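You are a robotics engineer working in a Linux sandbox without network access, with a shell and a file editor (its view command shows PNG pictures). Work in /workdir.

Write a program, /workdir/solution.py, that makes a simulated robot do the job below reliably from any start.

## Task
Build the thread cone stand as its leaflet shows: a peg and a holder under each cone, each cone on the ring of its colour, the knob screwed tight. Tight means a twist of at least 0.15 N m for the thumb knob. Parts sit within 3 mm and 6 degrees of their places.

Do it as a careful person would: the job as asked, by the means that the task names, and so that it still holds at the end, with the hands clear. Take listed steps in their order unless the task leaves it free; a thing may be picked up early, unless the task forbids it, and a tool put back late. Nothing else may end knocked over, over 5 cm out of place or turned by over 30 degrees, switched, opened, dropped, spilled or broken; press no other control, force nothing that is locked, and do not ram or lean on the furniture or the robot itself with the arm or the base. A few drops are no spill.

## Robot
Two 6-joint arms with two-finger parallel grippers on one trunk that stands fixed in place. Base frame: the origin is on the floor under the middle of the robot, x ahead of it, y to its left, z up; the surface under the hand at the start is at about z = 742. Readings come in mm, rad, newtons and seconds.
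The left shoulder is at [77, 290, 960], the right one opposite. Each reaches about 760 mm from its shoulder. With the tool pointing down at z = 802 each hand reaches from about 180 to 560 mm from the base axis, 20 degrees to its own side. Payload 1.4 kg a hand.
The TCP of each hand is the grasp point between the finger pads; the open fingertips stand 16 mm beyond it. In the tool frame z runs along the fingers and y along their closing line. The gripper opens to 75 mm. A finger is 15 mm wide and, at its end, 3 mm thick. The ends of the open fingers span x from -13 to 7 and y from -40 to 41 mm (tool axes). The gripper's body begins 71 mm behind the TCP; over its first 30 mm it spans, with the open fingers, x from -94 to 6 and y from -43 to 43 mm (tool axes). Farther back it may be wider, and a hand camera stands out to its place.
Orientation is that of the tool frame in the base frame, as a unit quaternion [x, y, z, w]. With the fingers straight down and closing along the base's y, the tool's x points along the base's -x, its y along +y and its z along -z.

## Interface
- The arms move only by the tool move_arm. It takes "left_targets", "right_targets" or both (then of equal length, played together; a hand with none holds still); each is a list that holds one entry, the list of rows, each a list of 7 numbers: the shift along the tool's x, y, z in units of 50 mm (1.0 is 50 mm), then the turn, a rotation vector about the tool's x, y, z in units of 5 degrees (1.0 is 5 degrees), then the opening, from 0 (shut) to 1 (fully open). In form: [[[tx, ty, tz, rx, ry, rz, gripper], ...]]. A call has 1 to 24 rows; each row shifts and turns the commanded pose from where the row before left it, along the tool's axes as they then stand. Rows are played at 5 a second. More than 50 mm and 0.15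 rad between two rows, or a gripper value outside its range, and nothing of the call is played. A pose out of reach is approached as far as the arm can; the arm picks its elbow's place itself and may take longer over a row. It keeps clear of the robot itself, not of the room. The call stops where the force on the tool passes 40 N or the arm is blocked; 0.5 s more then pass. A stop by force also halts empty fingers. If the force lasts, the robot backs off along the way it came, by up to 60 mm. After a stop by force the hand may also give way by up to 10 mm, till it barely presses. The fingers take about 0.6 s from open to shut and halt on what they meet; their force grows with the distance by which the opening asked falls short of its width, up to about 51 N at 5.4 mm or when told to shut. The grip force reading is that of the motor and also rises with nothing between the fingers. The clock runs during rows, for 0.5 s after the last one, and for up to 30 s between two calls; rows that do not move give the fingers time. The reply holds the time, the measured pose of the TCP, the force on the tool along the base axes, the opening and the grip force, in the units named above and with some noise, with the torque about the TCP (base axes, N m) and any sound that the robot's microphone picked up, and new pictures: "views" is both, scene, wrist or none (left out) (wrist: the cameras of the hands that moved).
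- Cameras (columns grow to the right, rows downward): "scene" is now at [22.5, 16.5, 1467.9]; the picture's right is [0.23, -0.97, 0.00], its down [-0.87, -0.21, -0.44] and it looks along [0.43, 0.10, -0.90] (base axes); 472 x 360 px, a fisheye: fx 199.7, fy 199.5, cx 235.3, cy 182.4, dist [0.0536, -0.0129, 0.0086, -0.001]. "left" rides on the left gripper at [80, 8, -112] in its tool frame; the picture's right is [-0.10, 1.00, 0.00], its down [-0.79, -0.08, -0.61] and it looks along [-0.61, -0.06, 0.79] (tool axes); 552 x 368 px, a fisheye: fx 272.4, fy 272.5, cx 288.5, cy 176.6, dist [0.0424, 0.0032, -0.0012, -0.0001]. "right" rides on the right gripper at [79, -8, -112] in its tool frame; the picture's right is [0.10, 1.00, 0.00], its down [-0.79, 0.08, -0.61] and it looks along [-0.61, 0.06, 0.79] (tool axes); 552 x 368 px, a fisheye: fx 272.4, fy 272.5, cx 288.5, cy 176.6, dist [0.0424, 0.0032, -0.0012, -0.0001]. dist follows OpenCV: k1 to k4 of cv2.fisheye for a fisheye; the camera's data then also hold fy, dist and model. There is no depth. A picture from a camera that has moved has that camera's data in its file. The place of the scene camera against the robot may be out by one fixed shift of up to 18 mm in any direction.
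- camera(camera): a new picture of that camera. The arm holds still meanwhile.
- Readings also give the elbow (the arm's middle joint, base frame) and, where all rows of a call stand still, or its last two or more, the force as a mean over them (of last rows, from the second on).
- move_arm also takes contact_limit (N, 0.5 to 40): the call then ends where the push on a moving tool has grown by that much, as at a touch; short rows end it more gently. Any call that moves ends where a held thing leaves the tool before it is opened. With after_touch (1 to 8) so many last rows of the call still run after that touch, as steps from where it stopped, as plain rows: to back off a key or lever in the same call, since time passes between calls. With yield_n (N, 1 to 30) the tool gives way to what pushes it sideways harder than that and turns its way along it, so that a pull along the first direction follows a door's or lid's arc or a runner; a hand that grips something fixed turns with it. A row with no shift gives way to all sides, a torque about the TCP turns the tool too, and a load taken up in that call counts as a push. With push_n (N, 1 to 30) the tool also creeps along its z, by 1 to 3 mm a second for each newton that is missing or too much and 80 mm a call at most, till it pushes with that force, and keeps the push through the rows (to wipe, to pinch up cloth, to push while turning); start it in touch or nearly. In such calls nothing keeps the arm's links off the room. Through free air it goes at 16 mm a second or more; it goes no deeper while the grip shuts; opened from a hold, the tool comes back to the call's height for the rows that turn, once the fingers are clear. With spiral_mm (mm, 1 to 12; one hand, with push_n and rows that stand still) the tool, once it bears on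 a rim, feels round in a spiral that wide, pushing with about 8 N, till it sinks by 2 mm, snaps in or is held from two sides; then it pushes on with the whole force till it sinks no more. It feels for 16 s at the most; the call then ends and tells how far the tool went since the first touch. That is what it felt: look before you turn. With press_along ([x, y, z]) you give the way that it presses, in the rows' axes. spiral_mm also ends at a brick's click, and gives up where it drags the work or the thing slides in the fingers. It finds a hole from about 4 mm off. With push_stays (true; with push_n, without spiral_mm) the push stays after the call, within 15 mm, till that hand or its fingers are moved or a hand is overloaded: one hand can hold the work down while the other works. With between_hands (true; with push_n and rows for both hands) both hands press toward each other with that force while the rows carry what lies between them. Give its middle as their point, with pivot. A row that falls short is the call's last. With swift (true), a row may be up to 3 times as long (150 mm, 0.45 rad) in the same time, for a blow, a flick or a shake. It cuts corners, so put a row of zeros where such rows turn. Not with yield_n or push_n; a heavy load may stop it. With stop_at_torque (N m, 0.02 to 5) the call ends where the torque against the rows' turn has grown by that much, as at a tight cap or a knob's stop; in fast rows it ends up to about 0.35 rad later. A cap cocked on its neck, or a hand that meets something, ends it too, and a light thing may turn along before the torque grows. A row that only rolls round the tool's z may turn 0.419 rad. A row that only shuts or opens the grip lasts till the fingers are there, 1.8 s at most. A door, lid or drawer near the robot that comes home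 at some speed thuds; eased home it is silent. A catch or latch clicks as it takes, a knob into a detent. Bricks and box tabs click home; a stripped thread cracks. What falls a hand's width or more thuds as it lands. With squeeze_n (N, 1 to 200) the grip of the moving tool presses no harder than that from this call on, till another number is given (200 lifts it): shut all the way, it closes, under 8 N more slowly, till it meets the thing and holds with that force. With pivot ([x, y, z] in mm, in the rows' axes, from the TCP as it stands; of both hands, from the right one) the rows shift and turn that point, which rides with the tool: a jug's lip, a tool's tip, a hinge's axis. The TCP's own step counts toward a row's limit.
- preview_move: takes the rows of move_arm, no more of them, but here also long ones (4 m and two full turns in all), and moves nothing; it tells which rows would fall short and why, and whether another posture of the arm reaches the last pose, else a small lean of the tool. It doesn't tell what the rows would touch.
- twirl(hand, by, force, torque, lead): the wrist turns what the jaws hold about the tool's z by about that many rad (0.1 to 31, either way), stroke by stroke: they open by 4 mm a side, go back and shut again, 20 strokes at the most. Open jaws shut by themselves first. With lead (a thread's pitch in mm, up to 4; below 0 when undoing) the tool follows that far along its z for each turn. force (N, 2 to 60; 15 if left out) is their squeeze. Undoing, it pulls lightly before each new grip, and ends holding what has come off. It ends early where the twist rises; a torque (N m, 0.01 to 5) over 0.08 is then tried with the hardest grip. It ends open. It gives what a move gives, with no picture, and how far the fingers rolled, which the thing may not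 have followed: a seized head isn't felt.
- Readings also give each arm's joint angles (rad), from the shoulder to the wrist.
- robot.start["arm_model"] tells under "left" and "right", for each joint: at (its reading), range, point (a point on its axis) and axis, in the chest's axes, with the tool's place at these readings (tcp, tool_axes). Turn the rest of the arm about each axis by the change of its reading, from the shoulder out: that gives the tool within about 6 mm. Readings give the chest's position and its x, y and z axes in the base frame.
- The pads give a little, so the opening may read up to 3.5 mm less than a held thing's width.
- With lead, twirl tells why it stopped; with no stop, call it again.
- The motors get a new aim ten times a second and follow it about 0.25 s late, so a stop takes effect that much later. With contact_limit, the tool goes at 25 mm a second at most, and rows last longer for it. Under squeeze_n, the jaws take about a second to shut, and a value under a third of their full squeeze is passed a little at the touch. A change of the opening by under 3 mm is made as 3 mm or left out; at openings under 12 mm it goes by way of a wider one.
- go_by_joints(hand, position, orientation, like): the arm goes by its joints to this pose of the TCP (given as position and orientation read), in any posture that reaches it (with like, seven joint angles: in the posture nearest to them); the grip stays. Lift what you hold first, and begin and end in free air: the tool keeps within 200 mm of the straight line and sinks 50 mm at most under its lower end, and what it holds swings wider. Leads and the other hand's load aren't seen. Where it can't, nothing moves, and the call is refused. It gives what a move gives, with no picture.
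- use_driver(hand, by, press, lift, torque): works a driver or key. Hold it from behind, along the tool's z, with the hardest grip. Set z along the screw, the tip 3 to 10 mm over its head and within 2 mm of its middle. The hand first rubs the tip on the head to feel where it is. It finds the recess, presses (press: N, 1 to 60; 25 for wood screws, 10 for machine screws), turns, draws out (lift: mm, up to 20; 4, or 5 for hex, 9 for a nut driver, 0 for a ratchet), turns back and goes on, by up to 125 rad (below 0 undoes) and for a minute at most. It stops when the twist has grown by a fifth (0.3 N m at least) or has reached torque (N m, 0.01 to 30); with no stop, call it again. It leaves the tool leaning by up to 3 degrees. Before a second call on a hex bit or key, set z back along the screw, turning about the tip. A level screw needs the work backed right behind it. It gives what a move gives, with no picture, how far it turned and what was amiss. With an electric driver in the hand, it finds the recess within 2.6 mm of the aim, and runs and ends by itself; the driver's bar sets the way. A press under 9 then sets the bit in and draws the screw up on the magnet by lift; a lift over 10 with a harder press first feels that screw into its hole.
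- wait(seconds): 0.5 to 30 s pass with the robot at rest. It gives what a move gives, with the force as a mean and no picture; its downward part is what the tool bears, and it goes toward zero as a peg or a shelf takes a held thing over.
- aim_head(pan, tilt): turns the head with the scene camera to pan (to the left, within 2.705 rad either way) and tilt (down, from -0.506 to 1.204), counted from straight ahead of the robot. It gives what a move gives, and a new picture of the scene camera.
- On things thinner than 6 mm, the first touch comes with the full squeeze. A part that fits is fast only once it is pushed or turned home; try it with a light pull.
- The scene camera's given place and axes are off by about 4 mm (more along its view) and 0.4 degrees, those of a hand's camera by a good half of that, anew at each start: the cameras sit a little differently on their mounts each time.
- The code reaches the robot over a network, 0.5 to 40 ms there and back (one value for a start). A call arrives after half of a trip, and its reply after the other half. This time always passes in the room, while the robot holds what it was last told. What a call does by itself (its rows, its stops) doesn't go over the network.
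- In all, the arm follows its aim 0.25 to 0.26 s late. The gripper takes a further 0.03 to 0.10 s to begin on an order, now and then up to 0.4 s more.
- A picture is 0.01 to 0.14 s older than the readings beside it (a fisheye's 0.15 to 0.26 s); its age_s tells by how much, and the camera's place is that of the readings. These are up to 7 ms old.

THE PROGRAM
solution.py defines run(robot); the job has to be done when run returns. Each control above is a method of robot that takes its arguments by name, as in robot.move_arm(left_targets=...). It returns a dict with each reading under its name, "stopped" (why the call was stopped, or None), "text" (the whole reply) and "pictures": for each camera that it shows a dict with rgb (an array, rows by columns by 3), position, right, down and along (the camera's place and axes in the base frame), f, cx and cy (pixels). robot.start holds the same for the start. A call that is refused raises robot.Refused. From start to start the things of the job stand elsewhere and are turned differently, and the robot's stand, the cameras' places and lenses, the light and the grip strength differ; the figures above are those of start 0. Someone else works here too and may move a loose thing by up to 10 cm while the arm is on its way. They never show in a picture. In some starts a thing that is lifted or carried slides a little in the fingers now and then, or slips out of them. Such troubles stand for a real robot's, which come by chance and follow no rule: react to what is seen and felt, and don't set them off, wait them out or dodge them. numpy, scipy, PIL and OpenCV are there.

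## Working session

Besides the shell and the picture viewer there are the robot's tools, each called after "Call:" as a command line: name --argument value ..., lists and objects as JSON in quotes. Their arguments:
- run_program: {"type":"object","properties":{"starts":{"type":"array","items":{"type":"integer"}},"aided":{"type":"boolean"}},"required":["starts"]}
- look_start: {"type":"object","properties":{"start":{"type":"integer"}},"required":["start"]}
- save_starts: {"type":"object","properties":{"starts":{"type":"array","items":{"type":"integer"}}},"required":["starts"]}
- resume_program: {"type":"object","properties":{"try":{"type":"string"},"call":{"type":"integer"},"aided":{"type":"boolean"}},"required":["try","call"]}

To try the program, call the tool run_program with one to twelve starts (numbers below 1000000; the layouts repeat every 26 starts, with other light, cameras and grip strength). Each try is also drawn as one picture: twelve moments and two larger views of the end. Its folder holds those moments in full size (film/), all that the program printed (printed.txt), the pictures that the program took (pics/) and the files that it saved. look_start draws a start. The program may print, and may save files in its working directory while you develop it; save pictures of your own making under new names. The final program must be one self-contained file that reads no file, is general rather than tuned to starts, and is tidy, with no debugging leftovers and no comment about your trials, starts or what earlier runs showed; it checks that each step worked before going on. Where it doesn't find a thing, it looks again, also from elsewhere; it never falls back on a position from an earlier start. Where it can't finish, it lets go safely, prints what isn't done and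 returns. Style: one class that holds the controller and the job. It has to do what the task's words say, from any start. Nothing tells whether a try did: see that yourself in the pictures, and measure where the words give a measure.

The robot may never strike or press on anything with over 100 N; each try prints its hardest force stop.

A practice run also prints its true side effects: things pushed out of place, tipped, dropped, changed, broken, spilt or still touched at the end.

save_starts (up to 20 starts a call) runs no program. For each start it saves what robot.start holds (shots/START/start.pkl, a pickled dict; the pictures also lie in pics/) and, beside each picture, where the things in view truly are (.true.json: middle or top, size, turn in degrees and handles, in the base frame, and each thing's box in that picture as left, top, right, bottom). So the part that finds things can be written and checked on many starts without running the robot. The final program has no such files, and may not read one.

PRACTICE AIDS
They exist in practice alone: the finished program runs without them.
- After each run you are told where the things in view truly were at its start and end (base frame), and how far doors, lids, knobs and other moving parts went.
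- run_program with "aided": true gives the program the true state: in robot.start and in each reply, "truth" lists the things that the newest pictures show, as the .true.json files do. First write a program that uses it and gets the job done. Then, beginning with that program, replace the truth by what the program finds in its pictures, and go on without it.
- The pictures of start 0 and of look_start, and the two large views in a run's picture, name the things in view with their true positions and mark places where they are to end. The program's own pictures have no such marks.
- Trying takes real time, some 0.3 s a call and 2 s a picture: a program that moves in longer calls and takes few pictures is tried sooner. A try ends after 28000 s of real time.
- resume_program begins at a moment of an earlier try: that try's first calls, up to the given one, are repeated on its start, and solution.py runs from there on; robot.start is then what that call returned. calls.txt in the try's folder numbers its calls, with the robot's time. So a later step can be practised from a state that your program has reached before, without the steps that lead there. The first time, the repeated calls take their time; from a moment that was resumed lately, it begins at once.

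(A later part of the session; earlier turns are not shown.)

```bash
cd /workdir; sed -n 128,228p src/b_parts.py; sed -n 1,72p src/c_vision.py
```

```text
                   balls=column(13, 12, 200, 12)),
    "holder": Record(height=28, holds=[hold(16.5, 6, 42), hold(16.5, 9, 42, 14)], sides=24, rests=[0, 97, 180], squeeze=200,
                     onto="peg", foot=BASE_TOP, entry=77, clear=77, lean=0.22, drag=-3.0, wobble=4, sink=8, push=10,
                     balls=column(24, 16, 16, 1)),
    "cone": Record(height=114, holds=[hold(85, 0, 43), hold(93, 8, 41, 14), hold(55, 4, 50, 16), hold(22, 4, 56, 16)],
                   sides=24, rests=[0, 96], squeeze=20,
                   onto=None, foot=BASE_TOP, entry=28, clear=77, lean=0.0, drag=0.0, wobble=4, sink=8, push=10,
                   balls=column(33, 22, 22, 1) + column(28, 50, 90, 3)),
    "cross": Record(height=18, holds=[hold(16, 8, 28)], sides=4, rests=[0, 180], squeeze=200,
                    onto="mast", foot=MAST_FOOT + MAST_SHOULDER, entry=17, clear=27, lean=0.12, drag=-0.5, wobble=6, sink=8, push=10,
                    balls=column(16, 12, 12, 1) + [(x * k, y * k, 9, 9) for x, y in RINGS.values() for k in (0.4, 0.6, 0.8, 1)]),
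    "knob": Record(height=19, holds=[hold(13, 8, 30), hold(13, 9, 30, 14)], sides=24, rests=[0, 90, 180], squeeze=200,
                   onto="cross", foot=MAST_FOOT + MAST_SHOULDER + 18, entry=9, clear=9, lean=0.22, drag=-1.5, wobble=6, sink=1.3, push=5,
                   balls=column(16, 12, 12, 1)),
}
RODS = ("peg", "mast")
STIFF, TIGHT = 0.11, 0.33  # readings of the twist, in N m: the knob has come down; it is tight for all the joints' friction
LIGHT_GRIP = 10  # with this the fingers slip round the knob when it has come down
MAST_PLAY = 0.04  # tightening the knob turns the mast this far in its socket
MOST_MISHAPS, MOST_RELAYS = 10, 6
TILTS = np.radians([-20, -10, 0, 10, 20, 30, 35, 40, 45, 50, 60, 65])  # of the tool against the axis of a part to be fitted
ANY_TILTS = np.r_[TILTS, np.radians([75, 90, 105, 120, 135, 150, -50, -70, -90, -110, -132])]
STEEP = 0.65  # a tool that tilts by more than this can't push hard
DRAGS = [0.8, 1.2, 1.6, 2.0, 2.2, 2.2, 2.2, 2.2]
NEAR_MISSES = [(0, 0), (-2, 0), (0, 1.5), (0, -1.5), (3, 0), (-5, 0), (0, 3), (0, -3)]  # along the drag, and across it
MOST_LAG = 16  # an aim that has to lie this far under its target is pressing on something
ROOMY, TRAVEL_ROOM, LEAST_ROOM = 30.0, 22.0, 5.0


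def on_table(points, margin=0):
    """Whether the points lie over the part of the table that the arms can work on."""
    return (np.abs(points[..., 0] - 460) < 340 + margin) & (np.abs(points[..., 1]) < 640 + margin)


def usual_hold(part):
    return KINDS[part.kind].holds[0]


def hover_height(part):
    """How far the hand rises from its grip till the fingertips are well over the part's top."""
    return KINDS[part.kind].height - usual_hold(part).at - usual_hold(part).beyond + 40


def grip_poses(part, tilts=TILTS, place=None):
    """The tool's poses in a part's frame, for each tilt against the part's axis and each way round."""
    sides, place = KINDS[part.kind].sides, place or usual_hold(part)
    rounds = turn(Z, np.arange(sides) * 2 * np.pi / sides)
    return rounds @ (shift(place.at * Z) @ turn(Y, np.pi - tilts) @ shift(-place.beyond * Z))[:, None]


def stroke(possible):
    """The first and the number of the longest run of possible ways round, going clockwise."""
    runs = [np.argmin(np.r_[np.roll(possible[::-1], first + 1), False]) for first in range(len(possible))]
    return np.argmax(runs), max(runs)


def new_thing(kind, pose=None, colour=None, marks=EDGE_MARKS):
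    """The pose is None while a thing is missing. A part that is started has a seat, and stands proud of it till home."""
    return Record(kind=kind, colour=colour, pieces=SHAPES[kind], marks=marks[kind], pose=pose,
                  seat=None, proud=0.0, home=False, tries=0, relays=0, failed_grips=[])


def corners(thing):
    return np.vstack([piece.corners for piece in thing.pieces] + [0 * Z])


def middle(thing):
    return carry(thing.pose, (corners(thing).min(0) + corners(thing).max(0)) / 2)


def lowest(thing, pose):
    return carry(pose, corners(thing))[:, 2].min()


def leeway(thing):
    """How far off a first guess of a thing's place may be."""
    return np.ptp(thing.pieces[0].corners, axis=0).max() ** 0.5


def room_at(points, things):
    """How far the points lie outside the nearest of the things."""
    return np.min([distance(piece, carry(inverse(thing.pose @ piece.frame), points))
                   for thing in things for piece in thing.pieces], 0)


def room_by_readings(arm, q):
    """The room between hand and trunk as the robot reckons it to keep clear: by its readings, with open fingers."""
    balls = hand_balls(FULL_GAP)[:-1]
    middles = carry(tool_at(arm.given, q - misread(arm, q)), balls[:, :3])
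    return (room_at(middles, [new_thing("trunk", np.eye(4))]) - balls[:, 3]).min(1) - 4


def resting_poses(thing, fallen):
    """The ways in which a thing can rest on a floor, with its middle over the origin."""
    for tip in KINDS[thing.kind].rests if fallen else [0]:
        points = carry(turn(Y, np.radians(tip)), corners(thing))
        yield shift(-np.r_[(points.min(0) + points.max(0))[:2] / 2, points[:, 2].min()]) @ turn(Y, np.radians(tip))


def name(part):
    return f"{part.colour} cone" if part.colour else part.kind


# ---------------------------------------------------------------------------------------------------- seeing

# How each ring differs from the wood round it, in log(red / green) and log(green / blue).
RING_HUES = {"blue": (-0.74, -1.0), "green": (-0.85, 0.15), "red": (0.85, -0.39), "yellow": (-0.14, 0.83)}


def camera_pose(picture):
    axes = Rotation.from_matrix(np.array([picture["right"], picture["down"], picture["along"]], float).T)
    return shift(picture["position"]) @ turn(axes.as_rotvec())


def new_view(picture, pose, hands=()):
    """A picture with its lens and pose; tone holds log(red / green), log(green / blue) and log brightness."""
    rgb = cv2.GaussianBlur(picture["rgb"].astype(np.float32), (0, 0), 0.6)
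    mix = np.array([[1, -1, 0], [0, 1, -1], [1 / 3, 1 / 3, 1 / 3]], np.float32).T
    view = Record(pose=pose, colours=rgb @ mix, tone=np.log(rgb + 8) @ mix, layers={}, hands=list(hands),
                  focal=np.array([picture["f"], picture["fy"]]), centre=np.array([picture["cx"], picture["cy"]]),
                  lens=np.r_[picture["dist"][::-1], 1])
    view.rgb = picture["rgb"]  #dbg
    view.cells = rays(view, np.mgrid[0.5:rgb.shape[1]:2, 0.5:rgb.shape[0]:2].T)
    return view


def project(view, points, pose=None):
    local = carry(inverse(view.pose if pose is None else pose), points)
    off = np.hypot(local[..., 0], local[..., 1]) + 1e-9
    angle = np.minimum(np.arctan2(off, local[..., 2]), 1.5)
    return view.centre + view.focal * local[..., :2] * (angle * np.polyval(view.lens, angle ** 2) / off)[..., None]


def rays(view, pixels):
    flat = (np.asarray(pixels, float) - view.centre) / view.focal
    angle = bent = np.linalg.norm(flat, axis=-1) + 1e-9
    for _ in range(6):
        angle = bent / np.polyval(view.lens, angle ** 2)
    local = np.concatenate([flat * (np.sin(angle) / bent)[..., None], np.cos(angle)[..., None]], -1)
    return local @ view.pose[:3, :3].T


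def sample(image, pixels):
    flat = np.asarray(pixels, np.float32).reshape(-1, 2)
    padded = np.vstack([flat, np.zeros((1024 - len(flat) % 1024, 2), np.float32)]).reshape(-1, 1024, 2)
    values = cv2.remap(image, padded, None, cv2.INTER_LINEAR, borderMode=cv2.BORDER_REPLICATE)
    return values.reshape((-1,) + image.shape[2:])[:len(flat)].reshape(np.shape(pixels)[:-1] + image.shape[2:])


def at_cells(cells, pixels):
    index = np.clip((pixels + 0.5) // 2, 0, np.array(cells.shape[1::-1]) - 1).astype(int)
    return cells[index[..., 1], index[..., 0]]


def in_picture(view, pixels, margin=3):
    half = np.array(view.tone.shape[1::-1]) / 2 - 0.5
    off = np.abs(pixels - half) + margin
    return np.all(off < half, -1) & (np.linalg.norm(off / view.focal, axis=-1) < 1.09)


def ring_marks(count=48):
    """Points along the middle of the base's rings, the outward direction there, and what to weigh the tone by."""
    outward = turn(Z, np.arange(count) * 2 * np.pi / count)[:, :3, 0]
    points = np.vstack([np.r_[at, BASE_TOP] + RING_RADIUS * outward for at in RINGS.values()])
    hues = np.repeat([(*RING_HUES[colour], 0) for colour in RINGS], count, 0)
    return points, np.tile(outward, (len(RINGS), 1)), hues / (hues ** 2).sum(1, keepdims=True)


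def ring_scores(view, cameras):
    """How well the rings show, for each of many camera poses in the base's frame."""
    points, outward, hues = (marks[::3] for marks in ring_marks())
    pixels = project(view, np.vstack([points, points - 6.5 * outward, points + 6.5 * outward]), cameras)
    pixels = pixels.reshape(len(cameras), 3, -1, 2)
```

```bash
cd /workdir; cat src/d_motion.py
```

```text
# ---------------------------------------------------------------------------------------------------- the job

class ConeStandJob:
    """Drives the robot through the leaflet's steps. A step that goes wrong raises RuntimeError and is tried anew."""

    def __init__(self, robot):
        self.robot = robot
        self.reading = robot.start
        self.random = np.random.default_rng(0)
        self.arms = [self.new_arm("left", -1), self.new_arm("right", 1)]
        self.trunk = new_thing("trunk", np.eye(4))
        self.base, self.leaflet, self.rack = new_thing("base"), new_thing("leaflet"), new_thing("rack")
        self.things = [self.trunk, self.base, self.leaflet, self.rack]
        self.things += [new_thing("cone", colour=colour) for colour in RINGS]
        self.things += [new_thing(kind) for kind in ["mast"] + ["peg"] * 4 + ["cross"] + ["holder"] * 4 + ["knob"]]
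        self.table = 742.0
        self.table_tones = {}
        self.foreseen = []
        self.held = self.errand = None

    # ------------------------------------------------------------------------------------------------ moving

    def new_arm(self, name, side):
        """An arm as its readings have it (given), and as it is found to be (root, offsets, drift, camera mount)."""
        root = shift([60, -300 * side, 960])
        arm = Record(name=name, side=side, given=Record(side=side, root=root), root=root, offsets=np.zeros(6),
                     drift=np.zeros(3), lag=np.zeros(6), gap=FULL_GAP, astray=False)
        arm.aim = self.read_tool(arm)
        arm.mount = arm.given.mount = inverse(arm.aim) @ camera_pose(self.reading["pictures"][name])
        return arm

    def other(self, arm):
        return self.arms[arm is self.arms[0]]

    def read_tool(self, arm):
        axes = Rotation.from_quat(self.reading[arm.name + "_orientation"]).as_rotvec()
        return shift(self.reading[arm.name + "_position"]) @ turn(axes)

    def joints(self, arm, given=None):
        """The true joint angles now, or those that go with a pose in the terms of the readings."""
        q = joints_for(arm.given, self.read_tool(arm) if given is None else given)
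        return q + misread(arm, q) + sag(arm, q)

    def gap(self, arm):
        return self.reading[arm.name + "_finger_gap"]

    def holds(self, arm):
        return self.held is not None and self.held.arm is arm

    def is_parked(self, arm):
        return np.abs(self.joints(arm) - PARKED).max() < 0.15

    def aimed(self, arm):
        return self.joints(arm, arm.aim)

    def tool(self, arm):
        return tool_at(arm, self.joints(arm))

    def play(self, arm, aims=(), gap=None, hold=1, **options):
        """Send the joints' aims through these angles, a row for each. Returns why the robot stopped, if it did."""
        if gap is not None:
            arm.gap = gap
        steps = []
        for q in aims:
            unbent = read = q - sag(arm, q)
            for _ in range(5):
                read = unbent - misread(arm, read)
            target, pieces = tool_at(arm.given, read), 2
            while pieces > 1:
                rest = inverse(arm.aim) @ target
                move, spin = origin(rest), rotation_vector(rest)
                pieces = np.ceil(max(np.linalg.norm(move) / 49, np.linalg.norm(spin) / 0.148, 0.5))
                steps.append(np.round(np.r_[move / 50, np.degrees(spin) / 5] / pieces, 3))
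                arm.aim = arm.aim @ shift(steps[-1][:3] * 50) @ turn(np.radians(steps[-1][3:] * 5))
        rows = [[*step.tolist(), arm.gap / FULL_GAP] for step in steps + [np.zeros(6)] * hold]
        for first in range(0, len(rows), 24):
            self.reading = self.robot.move_arm(**{arm.name + "_targets": [rows[first:first + 24]]}, **options)
            arm.astray |= "out of reach" in self.reading["text"]
            if self.reading["stopped"]:
                arm.aim, arm.lag = self.read_tool(arm), np.zeros(6)
                return self.reading["stopped"]
        return None

    def move(self, arm, aims=(), gap=None, hold=1, **options):
        stopped = self.play(arm, aims, gap, hold, **options)
        if stopped:
            raise RuntimeError(f"the {arm.name} arm was stopped: {stopped}")

    def follow(self, arm, path, gap=None, speed=1.0):
        """Go through free air along a path of joint angles, easing in and out."""
        for _ in range(2):
            corners = np.vstack([self.aimed(arm), path])
            dense = np.vstack([np.linspace(a, b, 30) for a, b in zip(corners, corners[1:])])
            steps = inverse(tool_at(arm, dense[:-1])) @ tool_at(arm, dense[1:])
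            rows = np.r_[0, np.cumsum(np.max([np.linalg.norm(origin(steps), axis=1) / 45,
                                              np.linalg.norm(rotation_vector(steps), axis=1) / 0.135,
                                              np.abs(np.diff(dense, axis=0)).max(1) / 0.16], axis=0) / speed + 1e-9)]
            count = int(rows[-1] + 2.8)
            pace = np.minimum(np.minimum(np.arange(count) + 1, count - np.arange(count)) / 2.5, 1)
            marks = np.cumsum(pace) / pace.sum() * rows[-1]
            self.move(arm, np.stack([np.interp(marks, rows, column) for column in dense.T], 1), gap, hold=2)
            if not arm.astray:
                arm.lag = self.aimed(arm) - self.joints(arm)
                return
            arm.aim, arm.astray, path = self.read_tool(arm), False, corners[-1:]
        raise RuntimeError(f"the {arm.name} arm could not get where it was sent")

    def go(self, arm, goal, gap=None):
        """Take an arm to these joint angles, round all that is known and high over what may have been moved."""
        loaded = self.holds(arm)
        width = self.held.place.width if loaded else gap or arm.gap

        def room(q):
            return self.clearance(arm, q, width, loaded, other_joints=self.joints(self.other(arm)))

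        def over(q):
            tool = tool_at(arm, q)
            bottom = lowest(self.held.part, tool @ self.held.pose) if loaded else carry(tool, 16 * Z)[2]
            lifts = np.arange(self.table + 140 - bottom, 10, -20)
            raised = joints_for(arm, shift(np.outer(np.r_[lifts, 0], Z)) @ tool)
            rooms = room(raised)
            return raised[:-1][rooms[:-1] > min(rooms[-1], TRAVEL_ROOM) - 3][:1]

        off = misread(arm, self.joints(arm))
        start = np.clip(self.joints(arm), JOINT_LOW + np.maximum(off, 0) + 0.02, JOINT_HIGH + np.minimum(off, 0) - 0.02)
        stations = [start, *over(start), *over(goal), goal]
        self.follow(arm, np.vstack([self.route(arm, a, b, room) for a, b in zip(stations, stations[1:])]), gap)

    def park(self, but=None):
        for arm in self.arms:
            if arm is not but and not self.is_parked(arm):
                self.go(arm, PARKED)

    def travel(self, arm, goal, gap=None):
        """As go, with the other arm out of the way."""
        self.park(but=arm)
        self.go(arm, goal, gap)

    def line(self, arm, target, gap=None, speed=0.5):
        """Move the tool straight to a pose, allowing for how far the joints trail their aims."""
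        start = self.tool(arm)
        shares = np.linspace(0, 1, 6)[1:]
        poses = (shift(origin(start) + shares[:, None] * origin(target - start))
                 @ turn(rotation_vector(target @ inverse(start)), shares) @ turn(rotation_vector(start)))
        self.follow(arm, joints_for(arm, poses) + arm.lag, gap, speed)

    def settle(self, arm, target, tolerance=1.5):
        """Nudge the tool till the readings put it at the pose. Returns False if something holds it up."""
        for _ in range(3):
            if np.abs(origin(target - self.tool(arm))).max() < tolerance:
                return True
            aim = self.aimed(arm) + 0.9 * (joints_for(arm, target) - self.joints(arm))
            if origin(target - tool_at(arm, aim))[2] < MOST_LAG:
                self.move(arm, [aim])
                arm.lag = self.aimed(arm) - self.joints(arm)
        return origin(self.tool(arm) - target)[2] < 5

    def held_pose(self):
        arm = self.held.arm
        return tool_at(arm, self.joints(arm) - FLEX * (self.aimed(arm) - self.joints(arm) - arm.lag)) @ self.held.pose

    def bear(self, steps, hold=1, **options):
        """Lead the held part through steps (pose, force at its foot[, torque]), as far as what it touches lets it."""
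        arm, aims = self.held.arm, []
        for pose, *load in steps:
            q = joints_for(arm, pose @ inverse(self.held.pose))
            aims.append(q + arm.lag + (1 + FLEX) * joint_give(arm, q, origin(pose), *load))
        return self.play(arm, aims, hold=hold, **options)

    # ------------------------------------------------------------------------------------------------ planning

    def clearance(self, arm, q, gap, loaded=False, ignore=(), other_joints=PARKED):
        """The least room round the arm at each set of joint angles, up to ROOMY; below zero where it can't go."""
        q = np.asarray(q)
        in_hand = hand_balls(gap)
        if loaded:
            balls = np.array(KINDS[self.held.part.kind].balls, float)
            in_hand = np.vstack([in_hand, np.c_[carry(self.held.pose, balls[:, :3]), balls[:, 3]]])
        result = np.minimum(joint_room(arm, q) * 300, ROOMY)
        possible = result > 0
        if not possible.any():
            return result
        middles, radii = arm_balls(arm, q[possible], in_hand)
        middles[:, :FINGERTIP_BALLS, 2] += 14
        radii = np.broadcast_to(radii, middles.shape[:2])
        room = middles[..., 2] - radii - self.table
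        for thing in self.known() + self.foreseen:
            if any(thing is other for other in ignore) or self.held and thing is self.held.part:
                continue
            for piece in thing.pieces:
                frame = thing.pose @ piece.frame
                reach = np.abs(frame[:3, :3]) @ piece.half + ROOMY + 55
                near = middles[..., 2] < frame[2, 3] + reach[2]
                for axis in (0, 1):
                    near &= np.abs(middles[..., axis] - frame[axis, 3]) < reach[axis]
                if thing.kind == "trunk":
                    near[:, -1] = False
                if near.any():
                    room[near] = np.minimum(room[near], distance(piece, carry(inverse(frame), middles[near])) - radii[near])
        count = len(in_hand)
        own = distance(SHOULDER, middles[:, :count] - origin(arm.root) - origin(SHOULDER.frame)) - radii[:, :count]
        room[:, :count] = np.minimum(room[:, :count], own)
        close = middles[:, :count, 0].min(1) < 240
        if close.any():
            room[close, 0] = np.minimum(room[close, 0], room_by_readings(arm, q[possible][close]))
        for ball, radius in zip(*arm_balls(self.other(arm), other_joints, np.array([(-20, 0, -40, 85), (10, 0, -125, 100)]))):
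            room = np.minimum(room, np.linalg.norm(middles - ball, axis=-1) - radius - radii)
        result[possible] = np.minimum(result[possible], room.min(1))
        return result

    def route(self, arm, start, goal, room):
        """A clear path of joint angles from start to goal: the shortest through a cloud of random stations."""
        ends = np.array([start, goal])
        end_room = room(ends)

        def is_clear(a, b, wanted):
            q = np.linspace(a, b, int(np.abs(b - a).max() / 0.03) + 2)
            slack = end_room - 3 + 60 * np.maximum(np.abs(q[:, None] - ends).max(-1) - 0.05, 0)
            return np.all(room(q) >= np.minimum(slack.min(1), wanted))

        if is_clear(start, goal, TRAVEL_ROOM):
            return ends[1:]
        for wanted, spread in ((TRAVEL_ROOM, 0.15), (TRAVEL_ROOM, 0.3), (12, 0.3), (8, 0.5)):
            shares = np.clip(self.random.uniform(-0.4, 1.4, (300, 1)), 0, 1)
            scatter = self.random.normal([0, -0.8, 0, 0, 0, 0], 1, (300, 6)) * self.random.uniform(0.3, 1.5, (300, 1))
            cloud = start + shares * (goal - start) + spread * scatter
            raised = joints_for(arm, shift(np.outer([30, 60, 100, 150, 200], Z))[:, None] @ tool_at(arm, ends))
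            cloud = np.vstack([raised.reshape(-1, 6), cloud])
            nodes = np.vstack([ends, cloud[room(cloud) >= wanted][:90]])
            lengths = np.linalg.norm((nodes[:, None] - nodes) * [1.5, 1.5, 1, 1, 1, 0.7], axis=-1) + 0.05
            lengths[0, 1] = lengths[1, 0] = np.inf
            checked = set()
            for _ in range(250):
                cost, before = dijkstra(lengths, indices=1, return_predecessors=True)
                if np.isinf(cost[0]):
                    break
                path = [0]
                while path[-1] != 1:
                    path.append(before[path[-1]])
                for a, b in zip(path, path[1:]):
                    if (a, b) not in checked and not is_clear(nodes[a], nodes[b], wanted):
                        lengths[a, b] = lengths[b, a] = np.inf
                        break
                    checked.add((a, b))
                else:
                    return nodes[path[1:]]
        raise RuntimeError(f"the {arm.name} arm has no clear way")

    def rate(self, arm, part, poses, place=None):
        """How good each row of tool poses is for handling the part: the room round the arm, less for a big twist.

        It is below zero where the room is too tight to plan on, and endlessly so where there is none.
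        """
        q = joints_for(arm, poses)
        room = self.clearance(arm, q, (place or usual_hold(part)).gap, ignore=[part]).min(-1)
        score = np.minimum(room, 20) + 0.1 * room - 1.5 * np.abs(q[..., 0, 5]) - 2 * np.abs(q[..., 0, 4] - np.pi / 2)
        return np.select([room >= LEAST_ROOM, room > 0], [score + 10, score - 50], -np.inf)

    def rate_picks(self, arm, part, pose, tilts=TILTS, place=None):
        """Scores and tool poses for gripping a part at a pose, by tilt and way round.

        They are lower where the part is hidden from the hand's camera, and near grips that have failed.
        """
        tools = pose @ grip_poses(part, tilts, place)
        too_deep = lowest(part, pose) - origin(tools @ shift(18.5 * Z))[..., 2:]
        tools = tools @ shift(-np.clip(too_deep, 0, 12) * Z)
        lifts = shift(np.outer(np.linspace(0, hover_height(part), 4), Z))
        scores = self.rate(arm, part, lifts @ tools[:, :, None], place)
        sights = np.linspace(origin(lifts[-1] @ tools[scores > 0] @ arm.mount), origin(tools[scores > 0]), 12)
        scores[scores > 0] *= np.where(room_at(sights[:-1], self.known(part)).min(0) > 0, 1, 0.4)
        for failed in part.failed_grips:
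            near = np.linalg.norm((tools - failed) * [1, 1, 1, 0.02], axis=(-2, -1)) < 0.8
            scores[near] -= 0.6 * np.abs(scores[near])
        return scores, tools

    def rate_leans(self, arm, part, goal, tools, ways):
        """Scores for leaning a part in these ways over its goal, at which the tool would have these poses."""
        spec = KINDS[part.kind]
        leaned = about(origin(goal), turn(np.cross(Z, ways), spec.lean)) @ tools[..., None, :, :]
        return self.rate(arm, part, shift(np.outer([spec.entry, spec.clear + 12], Z)) @ leaned[..., None, :, :])

    def rate_fits(self, arm, part, goal, grips, leaning=True):
        """Scores and lean directions for fitting a part at its goal, for tool poses given in the part's frame."""
        spec, tools = KINDS[part.kind], goal @ grips
        lifts = shift(np.outer(np.linspace(0, max(spec.clear + 20, hover_height(part)), 5), Z))
        score = self.rate(arm, part, lifts @ tools[..., None, :, :])
        q = joints_for(arm, tools)
        push = np.where(tools[..., 2, 2] < -np.cos(STEEP), spec.push, min(spec.push, 10))
        score[joint_room(arm, q + push[..., None] * [0, 0, 0.004, 0.005, 0, 0]) < 0] -= 60
        across = unit(tools[..., :3, 1] * [1, 1, 0])
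        ways = np.stack([np.cross(across, Z), np.cross(Z, across)], -2)
        if spec.lean and leaning:
            leans = self.rate_leans(arm, part, goal, tools, ways)
            score = np.minimum(score, leans.max(-1) + 2)
            return score, np.take_along_axis(ways, leans.argmax(-1)[..., None, None], -2)[..., 0, :]
        return score, ways[..., 0, :]

    def plan(self, parts, goals):
        """For every part and goal, the best way to pick the one and fit it at the other with one hand."""
        plans = {}
        handy = -0.06 * np.abs(np.degrees(TILTS) - 15) - 0.1 * np.maximum(np.degrees(TILTS) - 35, 0)
        for arm in self.arms:
            fits = [self.rate_fits(arm, parts[0], goal, grip_poses(parts[0]))[0].max(1) for goal in goals]
            for i, part in enumerate(parts):
                picks, tools = self.rate_picks(arm, part, part.pose)
                for j, fit in enumerate(fits):
                    score = np.minimum(picks.max(1), fit) + 0.2 * (picks.max(1) + fit) + handy
                    k = score.argmax()
                    if np.isfinite(score[k]) and ((i, j) not in plans or score[k] > plans[i, j].score):
                        grip = inverse(part.pose) @ tools[k, picks[k].argmax()]
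                        plans[i, j] = Record(score=score[k], arm=arm, part=part, grip=grip, tilt=TILTS[k])
        return plans
```

```bash
cd /workdir; cat src/e_see.py
```

```text
    # ------------------------------------------------------------------------------------------------ looking

    def known(self, but=None):
        return [thing for thing in self.things if thing.pose is not None and thing is not but]

    def loose(self):
        """The parts that are neither fitted nor held."""
        return [thing for thing in self.things
                if thing.kind in KINDS and thing.seat is None and not (self.held and thing is self.held.part)]

    def set_base(self, pose):
        self.base.pose = pose
        for thing in self.things:
            if thing.seat is not None:
                thing.pose = None if pose is None else pose @ thing.seat @ shift(thing.proud * Z)

    def balance(self, camera, view):
        """Set a view's tones against those of the table's top, as this camera has seen it so far."""
        bare = on_table(on_level(view, self.table), -150) & np.isinf(depth_map(view, self.known()))
        self.table_tones.setdefault(camera, []).append(view.tone[::2, ::2][bare][::20])
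        view.tone = view.tone - np.median(np.vstack(self.table_tones[camera]), 0)
        return view

    def look(self, arm):
        """A picture from a hand's camera. The sides of a held rod show against the fingers, so these count as open."""
        picture = self.robot.camera(camera=arm.name)["pictures"][arm.name]
        if self.held:
            self.held.part.pose = self.held_pose()
        hand = Record(kind="hand", pose=self.tool(arm), pieces=hand_pieces(self.gap(arm) + 7 * (self.gap(arm) < 20)))
        return self.balance(arm.name, new_view(picture, hand.pose @ arm.mount, [hand]))

    def look_from_head(self, pan):
        picture = self.robot.aim_head(pan=pan, tilt=1.0)["pictures"]["scene"]
        return self.balance("scene", new_view(picture, camera_pose(picture)))

    def look_round(self, arm):
        """Pictures from high over a hand's half of the table, each time from slightly other places."""
        views, stations = [], LOOKOUTS + self.random.uniform(-0.1, 0.1, LOOKOUTS.shape) * [1, 0, 0, 0, 1, 1]
        for station in stations[self.clearance(arm, stations, FULL_GAP, self.holds(arm)) > LEAST_ROOM]:
            self.travel(arm, station, None if self.holds(arm) else FULL_GAP)
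            views.append(self.look(arm))
        return views

    def best_views(self, views, thing):
        """The few views that show most of a thing."""
        shares = [match([view], [depth_map(view, self.known(thing))], thing, thing.pose[None]).shown[0] for view in views]
        worth = [share ** 2 / np.linalg.norm(middle(thing) - origin(view.pose)) for share, view in zip(shares, views)]
        return [views[k] for k in np.argsort(worth)[:-4:-1]]

    def find_near(self, views, thing, spread=4, spin=3):
        """Find a thing close to where it is taken to be."""
        return locate(self.best_views(views, thing), thing, self.known(thing), shift(middle(thing)),
                      [spread, spread, 0, 0, 0, spin])

    def guesses(self, views, thing, fallen):
        """A few poses that a missing thing may have, where the views show its tint."""
        tint, spin = tints_of(thing)[0], 180 if fallen else 90 if thing is self.rack else 45
        alike = [other for other in self.known() if other.pieces[0].tint in (tint, None)]
        seeds = [(likeness(view.tone[::2, ::2], TINTS[tint]) > 0.6) & np.isinf(depth_map(view, alike)) for view in views]
        hidden = [depth_map(view, self.known()) for view in views]
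        for floor in (0, BASE_TOP) if fallen else (0,):
            for rest in resting_poses(thing, fallen):
                guess = new_thing(thing.kind, shift((self.table + floor) * Z) @ rest)
                levels = [on_level(view, middle(guess)[2]) * [1, 1, 0] for view in views]
                blobs = [cells & on_table(level - 400 * X * (thing is self.leaflet)) for cells, level in zip(seeds, levels)]
                spots = np.vstack([level[cells] for cells, level in zip(blobs, levels)])
                odds = np.concatenate([blob_shares(cells) for cells in blobs])
                odds *= (room_at(spots + (self.table + 20) * Z, self.known()) < 0) == bool(floor)
                if odds.any():
                    spots = self.random.choice(spots, 1000, p=odds / odds.sum())
                    yield from likely_poses(views, hidden, thing, guess.pose, spots, np.radians(spin), self.random)

    def can_rest(self, part):
        """Whether a part at its pose is clear of all else, and has the table or a thing under it."""
        under = np.r_[middle(part)[:2], lowest(part, part.pose) - 8]
        return (room_at(middle(part), self.known()) > np.ptp(corners(part), axis=0).min() / 2 - 2 - 8 * (part.kind == "cone")
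                and (under[2] < self.table or room_at(under, self.known()) < 0))

    def search(self, views, thing, fallen, least):
        """Look all over the views for a thing: standing as it was laid out, or fallen in any way.

        It gets a new pose only where that scores more than least. Returns the score.
        """
        best, thing.pose = Record(score=least, pose=thing.pose), None
        if thing.kind in RODS and not fallen and self.rack.pose is not None:
            poses, spreads = [self.rack.pose @ shift([x, 0, RACK_FLOOR]) for x in RACK_SLOTS], (3, 0)
        else:
            poses, spreads = self.guesses(views, thing, fallen), (leeway(thing), 12)
        for guess in (new_thing(thing.kind, pose, thing.colour) for pose in poses):
            if best.score < SURE and room_at(middle(guess), self.known()) > 3:
                found = self.find_near(views, guess, *spreads)
                guess.pose = found.pose
                if found.score > best.score and found.shown > 0.5 and (thing.kind not in KINDS or self.can_rest(guess)):
                    best = found
        thing.pose = best.pose
        if thing is self.base and best.pose is not None:
            self.set_base(turned_to_rings(self.best_views(views, thing)[0], best.pose))
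        self.note('SEARCH', name(thing), fallen, *([] if best.pose is None else [middle(thing), best.pose[2, 2], best.score, 1.0]))  #dbg
        return best.score

    def take_stock(self, views, things):
        """Bring what is known of these things up to date with the views."""
        for thing in things:
            if thing.pose is not None:
                found = self.find_near(views, thing)
                if found.shown > 0.4:
                    if found.score <= FOUND: self.note('LOST', name(thing), origin(thing.pose), found.score, found.shown)  #dbg
                    thing.pose = found.pose if found.score > FOUND else None
        self.set_base(self.base.pose)
        missing = [thing for thing in things if thing.pose is None]
        for thing, score in zip(missing, [self.search(views, thing, False, FOUND) for thing in missing]):
            if thing.kind in KINDS and score + 0.15 < SURE:
                self.search(views, thing, True, FOUND if thing.pose is None else score + 0.15)

    def sight_base(self, view, spread):
        """The camera's pose in the base's frame, where the base may seem so far off, and the share of its rings seen."""
        frame = shift(middle(self.base))
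        pose = nudged(self.base, frame, seek([view], [depth_map(view, self.known(self.base))], self.base, frame,
                                             spread * np.array([1, 1, 0.5, 0.1, 0.1, 0.15])))
        cameras = inverse(np.array([pose, self.base.pose]))[:, None] @ view.pose
        cameras = (cameras @ turn(np.radians(grid(*[np.linspace(-2, 2, 5)] * 3)))).reshape(-1, 4, 4)
        return fit_rings(view, cameras[ring_scores(view, cameras).argmax()], inverse(self.base.pose) @ view.pose,
                         spread * np.array([1, 1, 0.25, 0.05, 0.05, 0.25]) * (1 if spread < 5 else 10))

    def calibration_stations(self, arm, count=7):
        """Joint angles from which a hand's camera sees the base's rings well, as unlike each other as can be."""
        *place, yaw, tilt, roll = self.random.uniform([-230, -330, 130, -2.2, -0.3, -0.6], [130, 330, 300, 2.2, 0.7, 0.6],
                                                      (8000, 6)).T
        tools = shift(origin(self.base.pose) + np.transpose(place)) @ turn(Z, yaw) @ turn(Y, np.pi - tilt) @ turn(X, roll)
        view = new_view(self.robot.start["pictures"][arm.name], arm.mount)
        rings = carry(self.base.pose, ring_marks(6)[0])
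        pixels = project(view, rings, tools @ arm.mount)
        hand = depth_map(view, [Record(kind="hand", pose=np.eye(4), pieces=hand_pieces(FULL_GAP))])
        shown = (np.isinf(at_cells(hand, pixels + [0, 15])) & in_picture(view, pixels, 20)).mean(1)
        away = origin(tools @ arm.mount) - rings.mean(0)
        q = joints_for(arm, tools)
        worth = shown ** 3 * np.minimum(unit(away)[:, 2], 0.8) / np.maximum(np.linalg.norm(away, axis=1), 280) * (q[:, 2] > 0.9)
        for way in (0 * Z, X, -X, Y, -Y):
            tried = worth > 0.3 * worth.max()
            worth[tried] *= self.clearance(arm, joints_for(arm, shift(30 * way) @ tools[tried]), FULL_GAP) >= TRAVEL_ROOM
            worth[~tried] = 0
        chosen = [np.argmax(worth / (1 + np.abs(q[:, 5])))]
        while len(chosen) < count:
            unlike = np.linalg.norm(np.clip(q[:, None] - q[chosen], -1, 1), axis=-1).min(1)
            chosen.append(np.argmax(unlike * worth ** 1.5))
        self.note('stations', (worth > 0).sum(), worth[chosen] * 3500)  #dbg
        return q[sorted((k for k in chosen if worth[k] > 0), key=lambda k: -np.inf if k == chosen[0] else q[k, 5])]

    def calibrate(self, arm):
        """Find what an arm's readings and its camera's mount are off by, from views of the base's rings."""
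        angles, cameras, misfit = [], [], np.inf
        for station in self.calibration_stations(arm):
            if self.clearance(arm, [station], FULL_GAP)[0] > LEAST_ROOM:
                self.travel(arm, station)
                camera, share = self.sight_base(self.look(arm), 8 if cameras else 25)
                self.note('cal', arm.name, share)  #dbg
                if share > 0.4:
                    angles.append(joints_for(arm.given, self.read_tool(arm)))
                    cameras.append(self.base.pose @ camera)
                    model, misfit = fit_arm(arm, np.array(angles), np.array(cameras), middle(self.base))
                    vars(arm).update(vars(model))
        self.note('calibrated', len(cameras), misfit, np.degrees(arm.offsets), origin(arm.root - arm.given.root))  #dbg
        return len(cameras) >= 5 and misfit < 2.5

    def find_large_things(self):
        """Find base, leaflet and rack from the head, or failing that from the hands."""
        large = [self.base, self.leaflet, self.rack]
        for pan in (0.0, 0.4, -0.4):
            if pan == 0 or any(thing.pose is None for thing in large):
                self.take_stock([self.look_from_head(pan)], large)
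        for arm in self.arms:
            for view in self.look_round(arm) if any(thing.pose is None for thing in large) else []:
                self.take_stock([view], [thing for thing in large if thing.pose is None])
        if self.base.pose is None or self.rack.pose is None:
            raise RuntimeError("the base or the rack of pegs is nowhere to be seen")

    def get_bearings(self):
        """With the arms out of the head's sight, find the large things; then fit each arm's model against the base."""
        for arm in self.arms:
            self.follow(arm, [self.joints(arm) - [0, 0.35, 0, 0, 0, 0], PARKED])
        for _ in range(3):
            self.find_large_things()
            self.foreseen = [new_thing("clutter", shift(self.table * Z))]
            self.foreseen += [new_thing("mast", self.rack.pose @ shift([x, 0, RACK_FLOOR])) for x in RACK_SLOTS[::4]]
            if all(self.calibrate(arm) for arm in self.arms):
                self.trunk.pose = shift(sum(origin(arm.root - arm.given.root) for arm in self.arms) / 2)
                self.foreseen = []
                return
            self.park()
        raise RuntimeError("the hands' cameras don't agree with the arms' readings")

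    def survey(self):
        """Look over the whole table with both hands, and find where all loose things now are."""
        arms = [self.held.arm] if self.held else sorted(self.arms, key=self.is_parked)
        views = [view for arm in arms for view in self.look_round(arm)]
        self.take_stock(views, [self.base, self.rack] + self.loose())
        if self.base.pose is None:
            raise RuntimeError("the base is nowhere to be seen")
        for part in self.loose():
            for seat in self.seats_for(part):
                if part.pose is None and part.tries:
                    self.see_seated(views, part, seat, 2.5, FOUND)

    def find_base_again(self, view, point):
        """Set the base's pose from a hand's picture, so that it is right against this hand at a point on the base.

        Returns how far off it may still be: more where too little of its rings is in sight.
        """
        self.set_base(shift((self.table - self.base.pose[2, 3]) * Z) @ self.base.pose)
        points, outward, _ = ring_marks()
        rings = carry(self.base.pose, [points - 6.5 * outward, points + 6.5 * outward])
        pixels, hidden = project(view, rings), depth_map(view, self.known(self.base))
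        in_sight = at_cells(hidden, pixels) > np.linalg.norm(rings - origin(view.pose), axis=-1)
        due = (in_sight & in_picture(view, pixels, 10)).all(0).mean()
        for spread in (4, 15):
            camera, share = self.sight_base(view, spread)
            if share > max(0.1, 0.3 * due):
                seen = view.pose @ inverse(camera)
                pose = shift(carry(seen, point)) @ turn(Z, heading(seen)) @ shift(-point)
                self.note('base', share, due, origin(pose - self.base.pose), np.degrees(rotation_vector(seen @ inverse(self.base.pose))))  #dbg
                self.set_base(pose)
                return 0.5
            self.note('NO BASE', share, due)  #dbg
            if due < 0.35 or spread > 4 and self.find_near([view], self.base).score > FOUND:
                return 2.5
        raise RuntimeError("the base is no longer where it was")

    def inspect(self, arm, part):
        """From just above a loose part, see that it is still there, and exactly where."""
        found = locate([self.look(arm)], part, self.known(part), shift(middle(part)), [4.5, 4.5, 2.5, 0, 0, 2])
        self.note('inspect', origin(found.pose - part.pose), found.score, found.shown, 'err', self.error(part, found.pose))  #dbg
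        if found.score > GONE:
            part.pose = found.pose
        elif found.shown > 0.25:
            part.pose = None
            raise RuntimeError(f"the {name(part)} is no longer where it was")

    def see_seated(self, views, part, seat, spread, least=GONE):
        """Whether a part shows at a seat, home or as proud as it was felt to be. If it does, note how it stands."""
        home, best = self.base.pose @ seat, Record(score=least, pose=None)
        for height in {0, 8 * round(part.proud / 8)}:
            guess = new_thing(part.kind, home @ shift(height * Z), part.colour)
            guess.marks = [values[carry(seat, part.marks[0])[:, 2] > BASE_TOP - 1] for values in part.marks]
            found = locate(views, guess, self.known(part), guess.pose, [spread, spread, 4, 1.5, 1.5, 2])
            self.note('VERIFY', name(part), part.proud, origin(found.pose - home), found.score, found.shown, 'true', self.true_seat(guess, seat))  #dbg
            if found.score > best.score and origin(found.pose - home)[2] > -6:
                best = found
        if best.pose is not None:
            part.pose, part.seat, part.proud = best.pose, seat, max(origin(best.pose - home)[2], 0)
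        return best.pose is not None

    def check_seat(self, views, part):
        return self.see_seated(views, part, part.seat, self.find_base_again(views[-1], origin(part.seat)))

    def grips(self):
        """Whether the fingers stand as wide as the part that they should hold."""
        return abs(self.gap(self.held.arm) + 1 - self.held.place.width) < 5

    def check_hold(self, view, suspect=False):
        """See that the part is in the fingers, and how it sits there. Returns whether it has slid a good way.

        Where that is suspected, less evidence of it will do.
        """
        part, tool = self.held.part, self.tool(self.held.arm)
        if not self.grips():
            raise RuntimeError(f"the {name(part)} is not in the fingers")
        pads = tool @ shift(self.held.place.beyond * Z) @ turn(Y, np.arctan2(self.held.pose[0, 2], self.held.pose[2, 2]))
        others, still, sunk = self.known(part), *(new_thing(part.kind, part.pose, part.colour, HELD_MARKS) for _ in range(2))
        hidden, lower = [depth_map(view, others)], shift(np.outer(np.arange(4, hover_height(part) - 24, 1.5), -Z)) @ part.pose
        sunk.pose = lower[match([view], hidden, sunk, lower, 2.5).evidence.argmax()]
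        ways = [locate([view], still, others, pads, [0.8, 0.5, 0.5, 0.2, 0.2, 0.3]),
                locate([view], sunk, others, pads, [1, 0.5, 1.5, 0.2, 1, 0.3]),
                locate([view], still, others, pads, [2, 0.4, 2.5, 0.3, 16 if suspect else 8, 0.5])]
        evidence = match([view], hidden, still, np.array([way.pose for way in ways]), 1.5).evidence
        found = ways[np.argmax(evidence - ([0, 0.04, 0.05] if suspect else [0, 0.11, 0.2]))]
        self.evidence = evidence  #dbg
        if found is not ways[0]: self.note('SLID', evidence * 100)  #dbg
        self.note('hold', origin(inverse(pads) @ found.pose @ inverse(part.pose) @ pads), np.degrees(rotation_vector(inverse(pads) @ found.pose @ inverse(part.pose) @ pads)), found.score, found.shown, 'err', self.error(part, part.pose), '->', self.error(part, found.pose), 'gap', self.gap(self.held.arm))  #dbg
        before = part.pose
        if found.score > GONE and found.shown > 0.4:
            part.pose, self.held.pose = found.pose, inverse(tool) @ found.pose
        return np.linalg.norm(origin(part.pose - before)) > 7 or np.linalg.norm((part.pose - before)[:3, 2]) > 0.1
```

```bash
cd /workdir; sed -n 1,230p src/f_job.py
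```

```text
    # ------------------------------------------------------------------------------------------------ handling

    def hover_over(self, arm, part, grip, place):
        self.travel(arm, joints_for(arm, shift(hover_height(part) * Z) @ part.pose @ grip), place.gap)

    def take_hold(self, arm, part, grip, place, squeeze):
        """Come down on a part till the tool has the pose grip in the part's frame, and shut the fingers."""
        self.line(arm, shift(8 * Z) @ part.pose @ grip)
        self.line(arm, part.pose @ grip, speed=0.2)
        if not self.settle(arm, part.pose @ grip):
            raise RuntimeError(f"the fingers were held up on their way to the {name(part)}")
        self.move(arm, gap=0, hold=3, squeeze_n=squeeze)
        off = origin(inverse(self.tool(arm)) @ part.pose @ grip)
        self.held = Record(arm=arm, part=part, place=place, source=part.pose, pose=shift(off * [1, 0, 1]) @ inverse(grip))
        self.note('gripped', off, self.gap(arm), self.reading[arm.name + '_grip_force'])  #dbg
        if not self.grips():
            raise RuntimeError(f"the fingers missed the {name(part)}")

    def pick(self, arm, part, grip, place):
        """Take a part and lift it clear."""
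        part.failed_grips.append(part.pose @ grip)
        self.hover_over(arm, part, grip, place)
        self.inspect(arm, part)
        self.take_hold(arm, part, grip, place, KINDS[part.kind].squeeze)
        part.failed_grips.clear()
        self.line(arm, shift(35 * Z) @ self.tool(arm), speed=0.3)
        self.check_hold(self.look(arm))

    def open_fingers(self, arm, gap):
        """Take the load off the arm, so that it doesn't spring, and open its fingers."""
        self.move(arm, [self.joints(arm)], hold=0)
        self.move(arm, [self.joints(arm)], gap, hold=3)
        arm.lag = np.zeros(6)

    def let_go(self):
        """Leave the held part where it is and rise clear of it. Returns views of it from below and from above."""
        arm, part, gap = self.held.arm, self.held.part, self.held.place.gap
        part.pose, self.held = self.held_pose(), None
        self.open_fingers(arm, gap)
        close = self.look(arm)
        self.line(arm, shift(hover_height(part) * Z) @ self.tool(arm))
        return [close, self.look(arm)]

    def aim_at(self, seat, view):
        """From a view above a seat: where the held part has to go, by the base and by what stands there already."""
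        kind = self.held.part.kind
        mouth = origin(seat) + KINDS[kind].entry * Z
        spread = self.find_base_again(view, mouth)
        goal, mouth = self.base.pose @ seat, carry(self.base.pose, mouth)
        for thing in self.things:
            if thing.kind == KINDS[kind].onto and thing.seat is not None and np.allclose(origin(thing.seat - seat)[:2], 0):
                foot = self.base.pose @ shift(origin(seat) * [1, 1, 0] + MAST_FOOT * Z)
                tilt = 1 if thing.kind == "peg" else 0.5
                found = locate([view], thing, self.known(thing), foot, [0.6 * spread] * 3 + [tilt, tilt, 1])
                off = carry(found.pose @ inverse(thing.pose), mouth) - mouth
                self.note('onto', off, found.score, found.shown, 'err', self.error(thing, thing.pose, 1), '->', self.error(thing, found.pose, 1))  #dbg
                if found.score > GONE:
                    goal = shift(off * [1, 1, 0]) @ goal
        return goal

    def bring(self, seat):
        """Carry the held part to just above its seat. Returns the seat as it is turned to suit, and the way to lean."""
        arm, part = self.held.arm, self.held.part
        spec = KINDS[part.kind]
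        seats = seat @ turn(Z, np.arange(spec.sides) * 2 * np.pi / spec.sides)
        score, ways = self.rate_fits(arm, part, self.base.pose @ seat, inverse(seat) @ seats @ inverse(self.held.pose))
        best = stroke(score > 0)[0] if part.kind == "knob" and score.max() > 0 else score.argmax()
        self.note('bring', name(part), score[best], ways[best])  #dbg
        if np.isinf(score[best]):
            raise RuntimeError(f"the {name(part)} can't be fitted as it is held")
        self.travel(arm, joints_for(arm, shift((spec.clear + 22) * Z) @ self.base.pose @ seats[best] @ inverse(self.held.pose)))
        return seats[best], ways[best]

    def height_over(self, goal):
        return origin(self.held_pose() - goal)[2]

    def hook_in(self, goal, way):
        """Lean the part so that its rim catches in the opening, draw it to the middle and stand it up.

        Returns the goal, with its height set by the touch; None if the part was held up on its way down.
        """
        spec, arm, across = KINDS[self.held.part.kind], self.held.arm, np.cross(Z, way)
        mouth, draw = shift(spec.entry * Z) @ goal, np.sign(spec.drag) * way

        def at(height, along, lean):
            return shift(height * Z + along * draw) @ about(origin(mouth), turn(across, lean * spec.lean)) @ mouth

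        back, tool = -abs(spec.drag), inverse(self.held.pose)
        for height, speed, tolerance in sorted({(spec.clear - spec.entry + 12, 0.4, 2.5), (spec.clear - spec.entry + 5, 0.2, 1.2),
                                                (5, 0.2, 1.2)}, reverse=True):
            self.line(arm, at(height, back, 1) @ tool, speed=speed)
            on_screw = self.height_over(mouth) > 8.5 > height and spec.clear > spec.entry
            if on_screw or not self.settle(arm, at(height, back, 1) @ tool, tolerance):
                return None
            if speed < 0.3: self.trace('hover', mouth, draw)  #dbg
        if self.bear([(at(z, back, 1), -push * Z) for z, push in ((3, 0), (1, 0), (0, 0.8), (0, 1.6), (0, 2.5))]):
            return None
        self.trace('touch', mouth, draw)  #dbg
        touch = np.clip(self.height_over(mouth), -3, 8)
        mouth, along = shift(touch * Z) @ mouth, back / 3
        for force in DRAGS[:5 + spec.wobble // 2]:
            off = origin(self.held_pose() - mouth)
            if off[2] < -min(spec.sink + 1, 3) or off @ draw > 8 + 1.6 * spec.wobble or self.reading["stopped"]:
                break
            aside = -np.clip(off @ across / 4, -0.5, 0.5)
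            self.bear([(at(-1, along, 1), force * draw + (aside + side) * across - 2 * Z) for side in (0, 0.7, -0.7, 0)])
            self.trace(f'drag {force}', mouth, draw)  #dbg
            along = np.clip(origin(self.held_pose() - mouth) @ draw, 0, spec.wobble)
        self.bear([(at(-1 - min(spec.sink + 1, 3) * share, max(along, 0), 1 - share), (1 - share) * draw - 3 * Z)
                   for share in np.arange(1, 7) / 6])
        self.trace('upright', mouth, draw)  #dbg
        return shift(touch * Z) @ goal

    def lower_onto(self, goal):
        """Lower the part straight over its peg. Returns the goal; None if the part was held up on its way down."""
        spec, arm, tool = KINDS[self.held.part.kind], self.held.arm, goal @ inverse(self.held.pose)
        self.settle(arm, shift((spec.clear + 22) * Z) @ tool)
        self.line(arm, shift((spec.entry + 10) * Z) @ tool)
        if not self.settle(arm, shift((spec.entry + 7) * Z) @ tool):
            return None
        self.line(arm, shift(12 * Z) @ tool, speed=0.3)
        return goal

    def press(self, goal, push):
        """Press the part down with a force, rocking it a little so that it can't jam."""
        here = shift(max(self.height_over(goal), -5) * Z) @ goal
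        rocks = turn(Z, np.arange(7) * 1.2)[:, :3, 0] * np.array([0.5, 1, 1, 1, 1, 0.5, 0])[:, None]
        stopped = self.bear([(here, force * (0.1 * rock - Z)) for rock, force in zip(rocks, np.linspace(push - 3, push, 7))])
        self.trace(f'push {push:.0f}', goal, X)  #dbg
        return stopped

    def is_started(self, goal):
        """Whether the part has gone in: it sinks well under a light push, or else it withstands a light pull."""
        spec = KINDS[self.held.part.kind]
        for push in (6, 9) if spec.push > 9 else (4,):
            if self.height_over(goal) > spec.entry - 8:
                self.press(goal, push)
        *aside, height = origin(self.held_pose() - goal)
        if np.hypot(*aside) > 12 + spec.wobble:
            return False
        if spec.entry - spec.sink < height < spec.entry - 1.5 and spec.push > 10:
            self.bear([(shift(height * Z) @ goal, pull * Z) for pull in (-6, -3, 0, 1.5, 2.5)])
            self.trace('pull', goal, X)  #dbg
            return self.height_over(goal) < height + 2
        return height <= spec.entry - spec.sink

    def comes_away(self, goal):
        """Lift the part after a miss. One that its hole holds back has gone in after all."""
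        arm, spec = self.held.arm, KINDS[self.held.part.kind]
        arm.lag = np.zeros(6)
        self.line(arm, shift((spec.clear + 22) * Z) @ goal @ inverse(self.held.pose))
        if spec.push > 10 and self.height_over(goal) < spec.entry + 2:
            self.note('STUCK', self.height_over(goal))  #dbg
            arm.lag = np.zeros(6)
            return False
        return True

    def push_home(self, goal):
        """Press the part into its place with a force that grows till it is there. Returns whether it got there."""
        firm = KINDS[self.held.part.kind].push
        least, most = firm - 10 * (self.held.part.tries == 1), firm + 5 if self.held.pose[2, 2] < -np.cos(STEEP) else 10
        for push in range(10, most + 1, 5):
            before = self.height_over(goal)
            stopped, height = self.press(goal, push), self.height_over(goal)
            if stopped or height < (-6 if firm > 10 else 3) or push >= least and before < 3 and before - height < 2:
                break
        here = shift(origin(self.held_pose() - goal)) @ goal
        self.bear([(here, -force * Z) for force in np.linspace(push, 1, push // 4 + 1)[1:]])
        self.trace('eased', goal, X)  #dbg
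        return before < 3 or before - 2 < origin(here - goal)[2] < 6 or origin(here - goal)[2] < 0.5

    def slide_down(self, goal):
        """Lower the part along its peg."""
        start = origin(self.held_pose() - goal)
        self.bear([(shift([*start[:2], z]) @ goal, -Z) for z in np.linspace(start[2], 2, int(abs(start[2]) / 8) + 2)[1:]])
        self.trace('slid', goal, X)  #dbg

    def engage(self, seat):
        """Get the held part started in or on what takes it at its seat. Returns its goal."""
        arm, part = self.held.arm, self.held.part
        spec, misses, slid = KINDS[part.kind], 0, True
        for attempt in range(len(NEAR_MISSES)):
            if slid:
                seat, way = self.bring(seat)
            view = self.look(arm)
            slid = self.check_hold(view, suspect=attempt > 0)
            if slid:
                misses = 0
                continue
            goal, (along, aside) = self.aim_at(seat, view), NEAR_MISSES[misses]
            if spec.lean:
                reverse = misses % 2 and self.rate_leans(arm, part, goal, goal @ inverse(self.held.pose), [-way])[0] > 0
                lean = -way if reverse else way
                tried = shift(along * np.sign(spec.drag) * lean + aside * np.cross(Z, way)) @ goal
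                felt = self.hook_in(tried, lean)
            else:
                tried = shift(1.5 * along * way + 2.5 * aside * np.cross(Z, way)) @ goal
                felt = self.lower_onto(tried)
            felt = None if felt is None else shift(origin(felt - tried)) @ goal
            if felt is None or not self.is_started(felt):
                self.note('MISSED')  #dbg
                felt, misses = None if self.comes_away(goal) else goal, misses + 1
            if felt is not None:
                part.seat, part.proud = seat, self.height_over(felt)
                return felt
        raise RuntimeError(f"the {name(part)} did not go in")

    def leave(self, goal, felt_home):
        """Let go of a part at its seat. It is home if it looks so, and felt so unless it slides home by itself."""
        part = self.held.part
        part.proud = 0.0 if felt_home else max(self.height_over(goal), 0)
        part.home = self.check_seat(self.let_go(), part) and (felt_home or KINDS[part.kind].push == 10) and part.proud < 4

    def fit(self, seat):
        """Start the held part in its seat on the base, and send it home if this grip allows."""
        part = self.held.part
        part.tries = 1
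        goal = self.engage(seat)
        if part.kind == "knob":
            self.turn_down(goal, 0, self.stroke_end(goal))
        elif KINDS[part.kind].entry > 20:
            self.slide_down(goal)
        self.leave(goal, part.kind != "knob" and self.push_home(goal))

    def finish(self, part):
        """Take a better grip on a part that is started, and push or screw it home."""
        options = []
        for arm in self.arms:
            for tilt, grips in zip(TILTS, grip_poses(part)):
```

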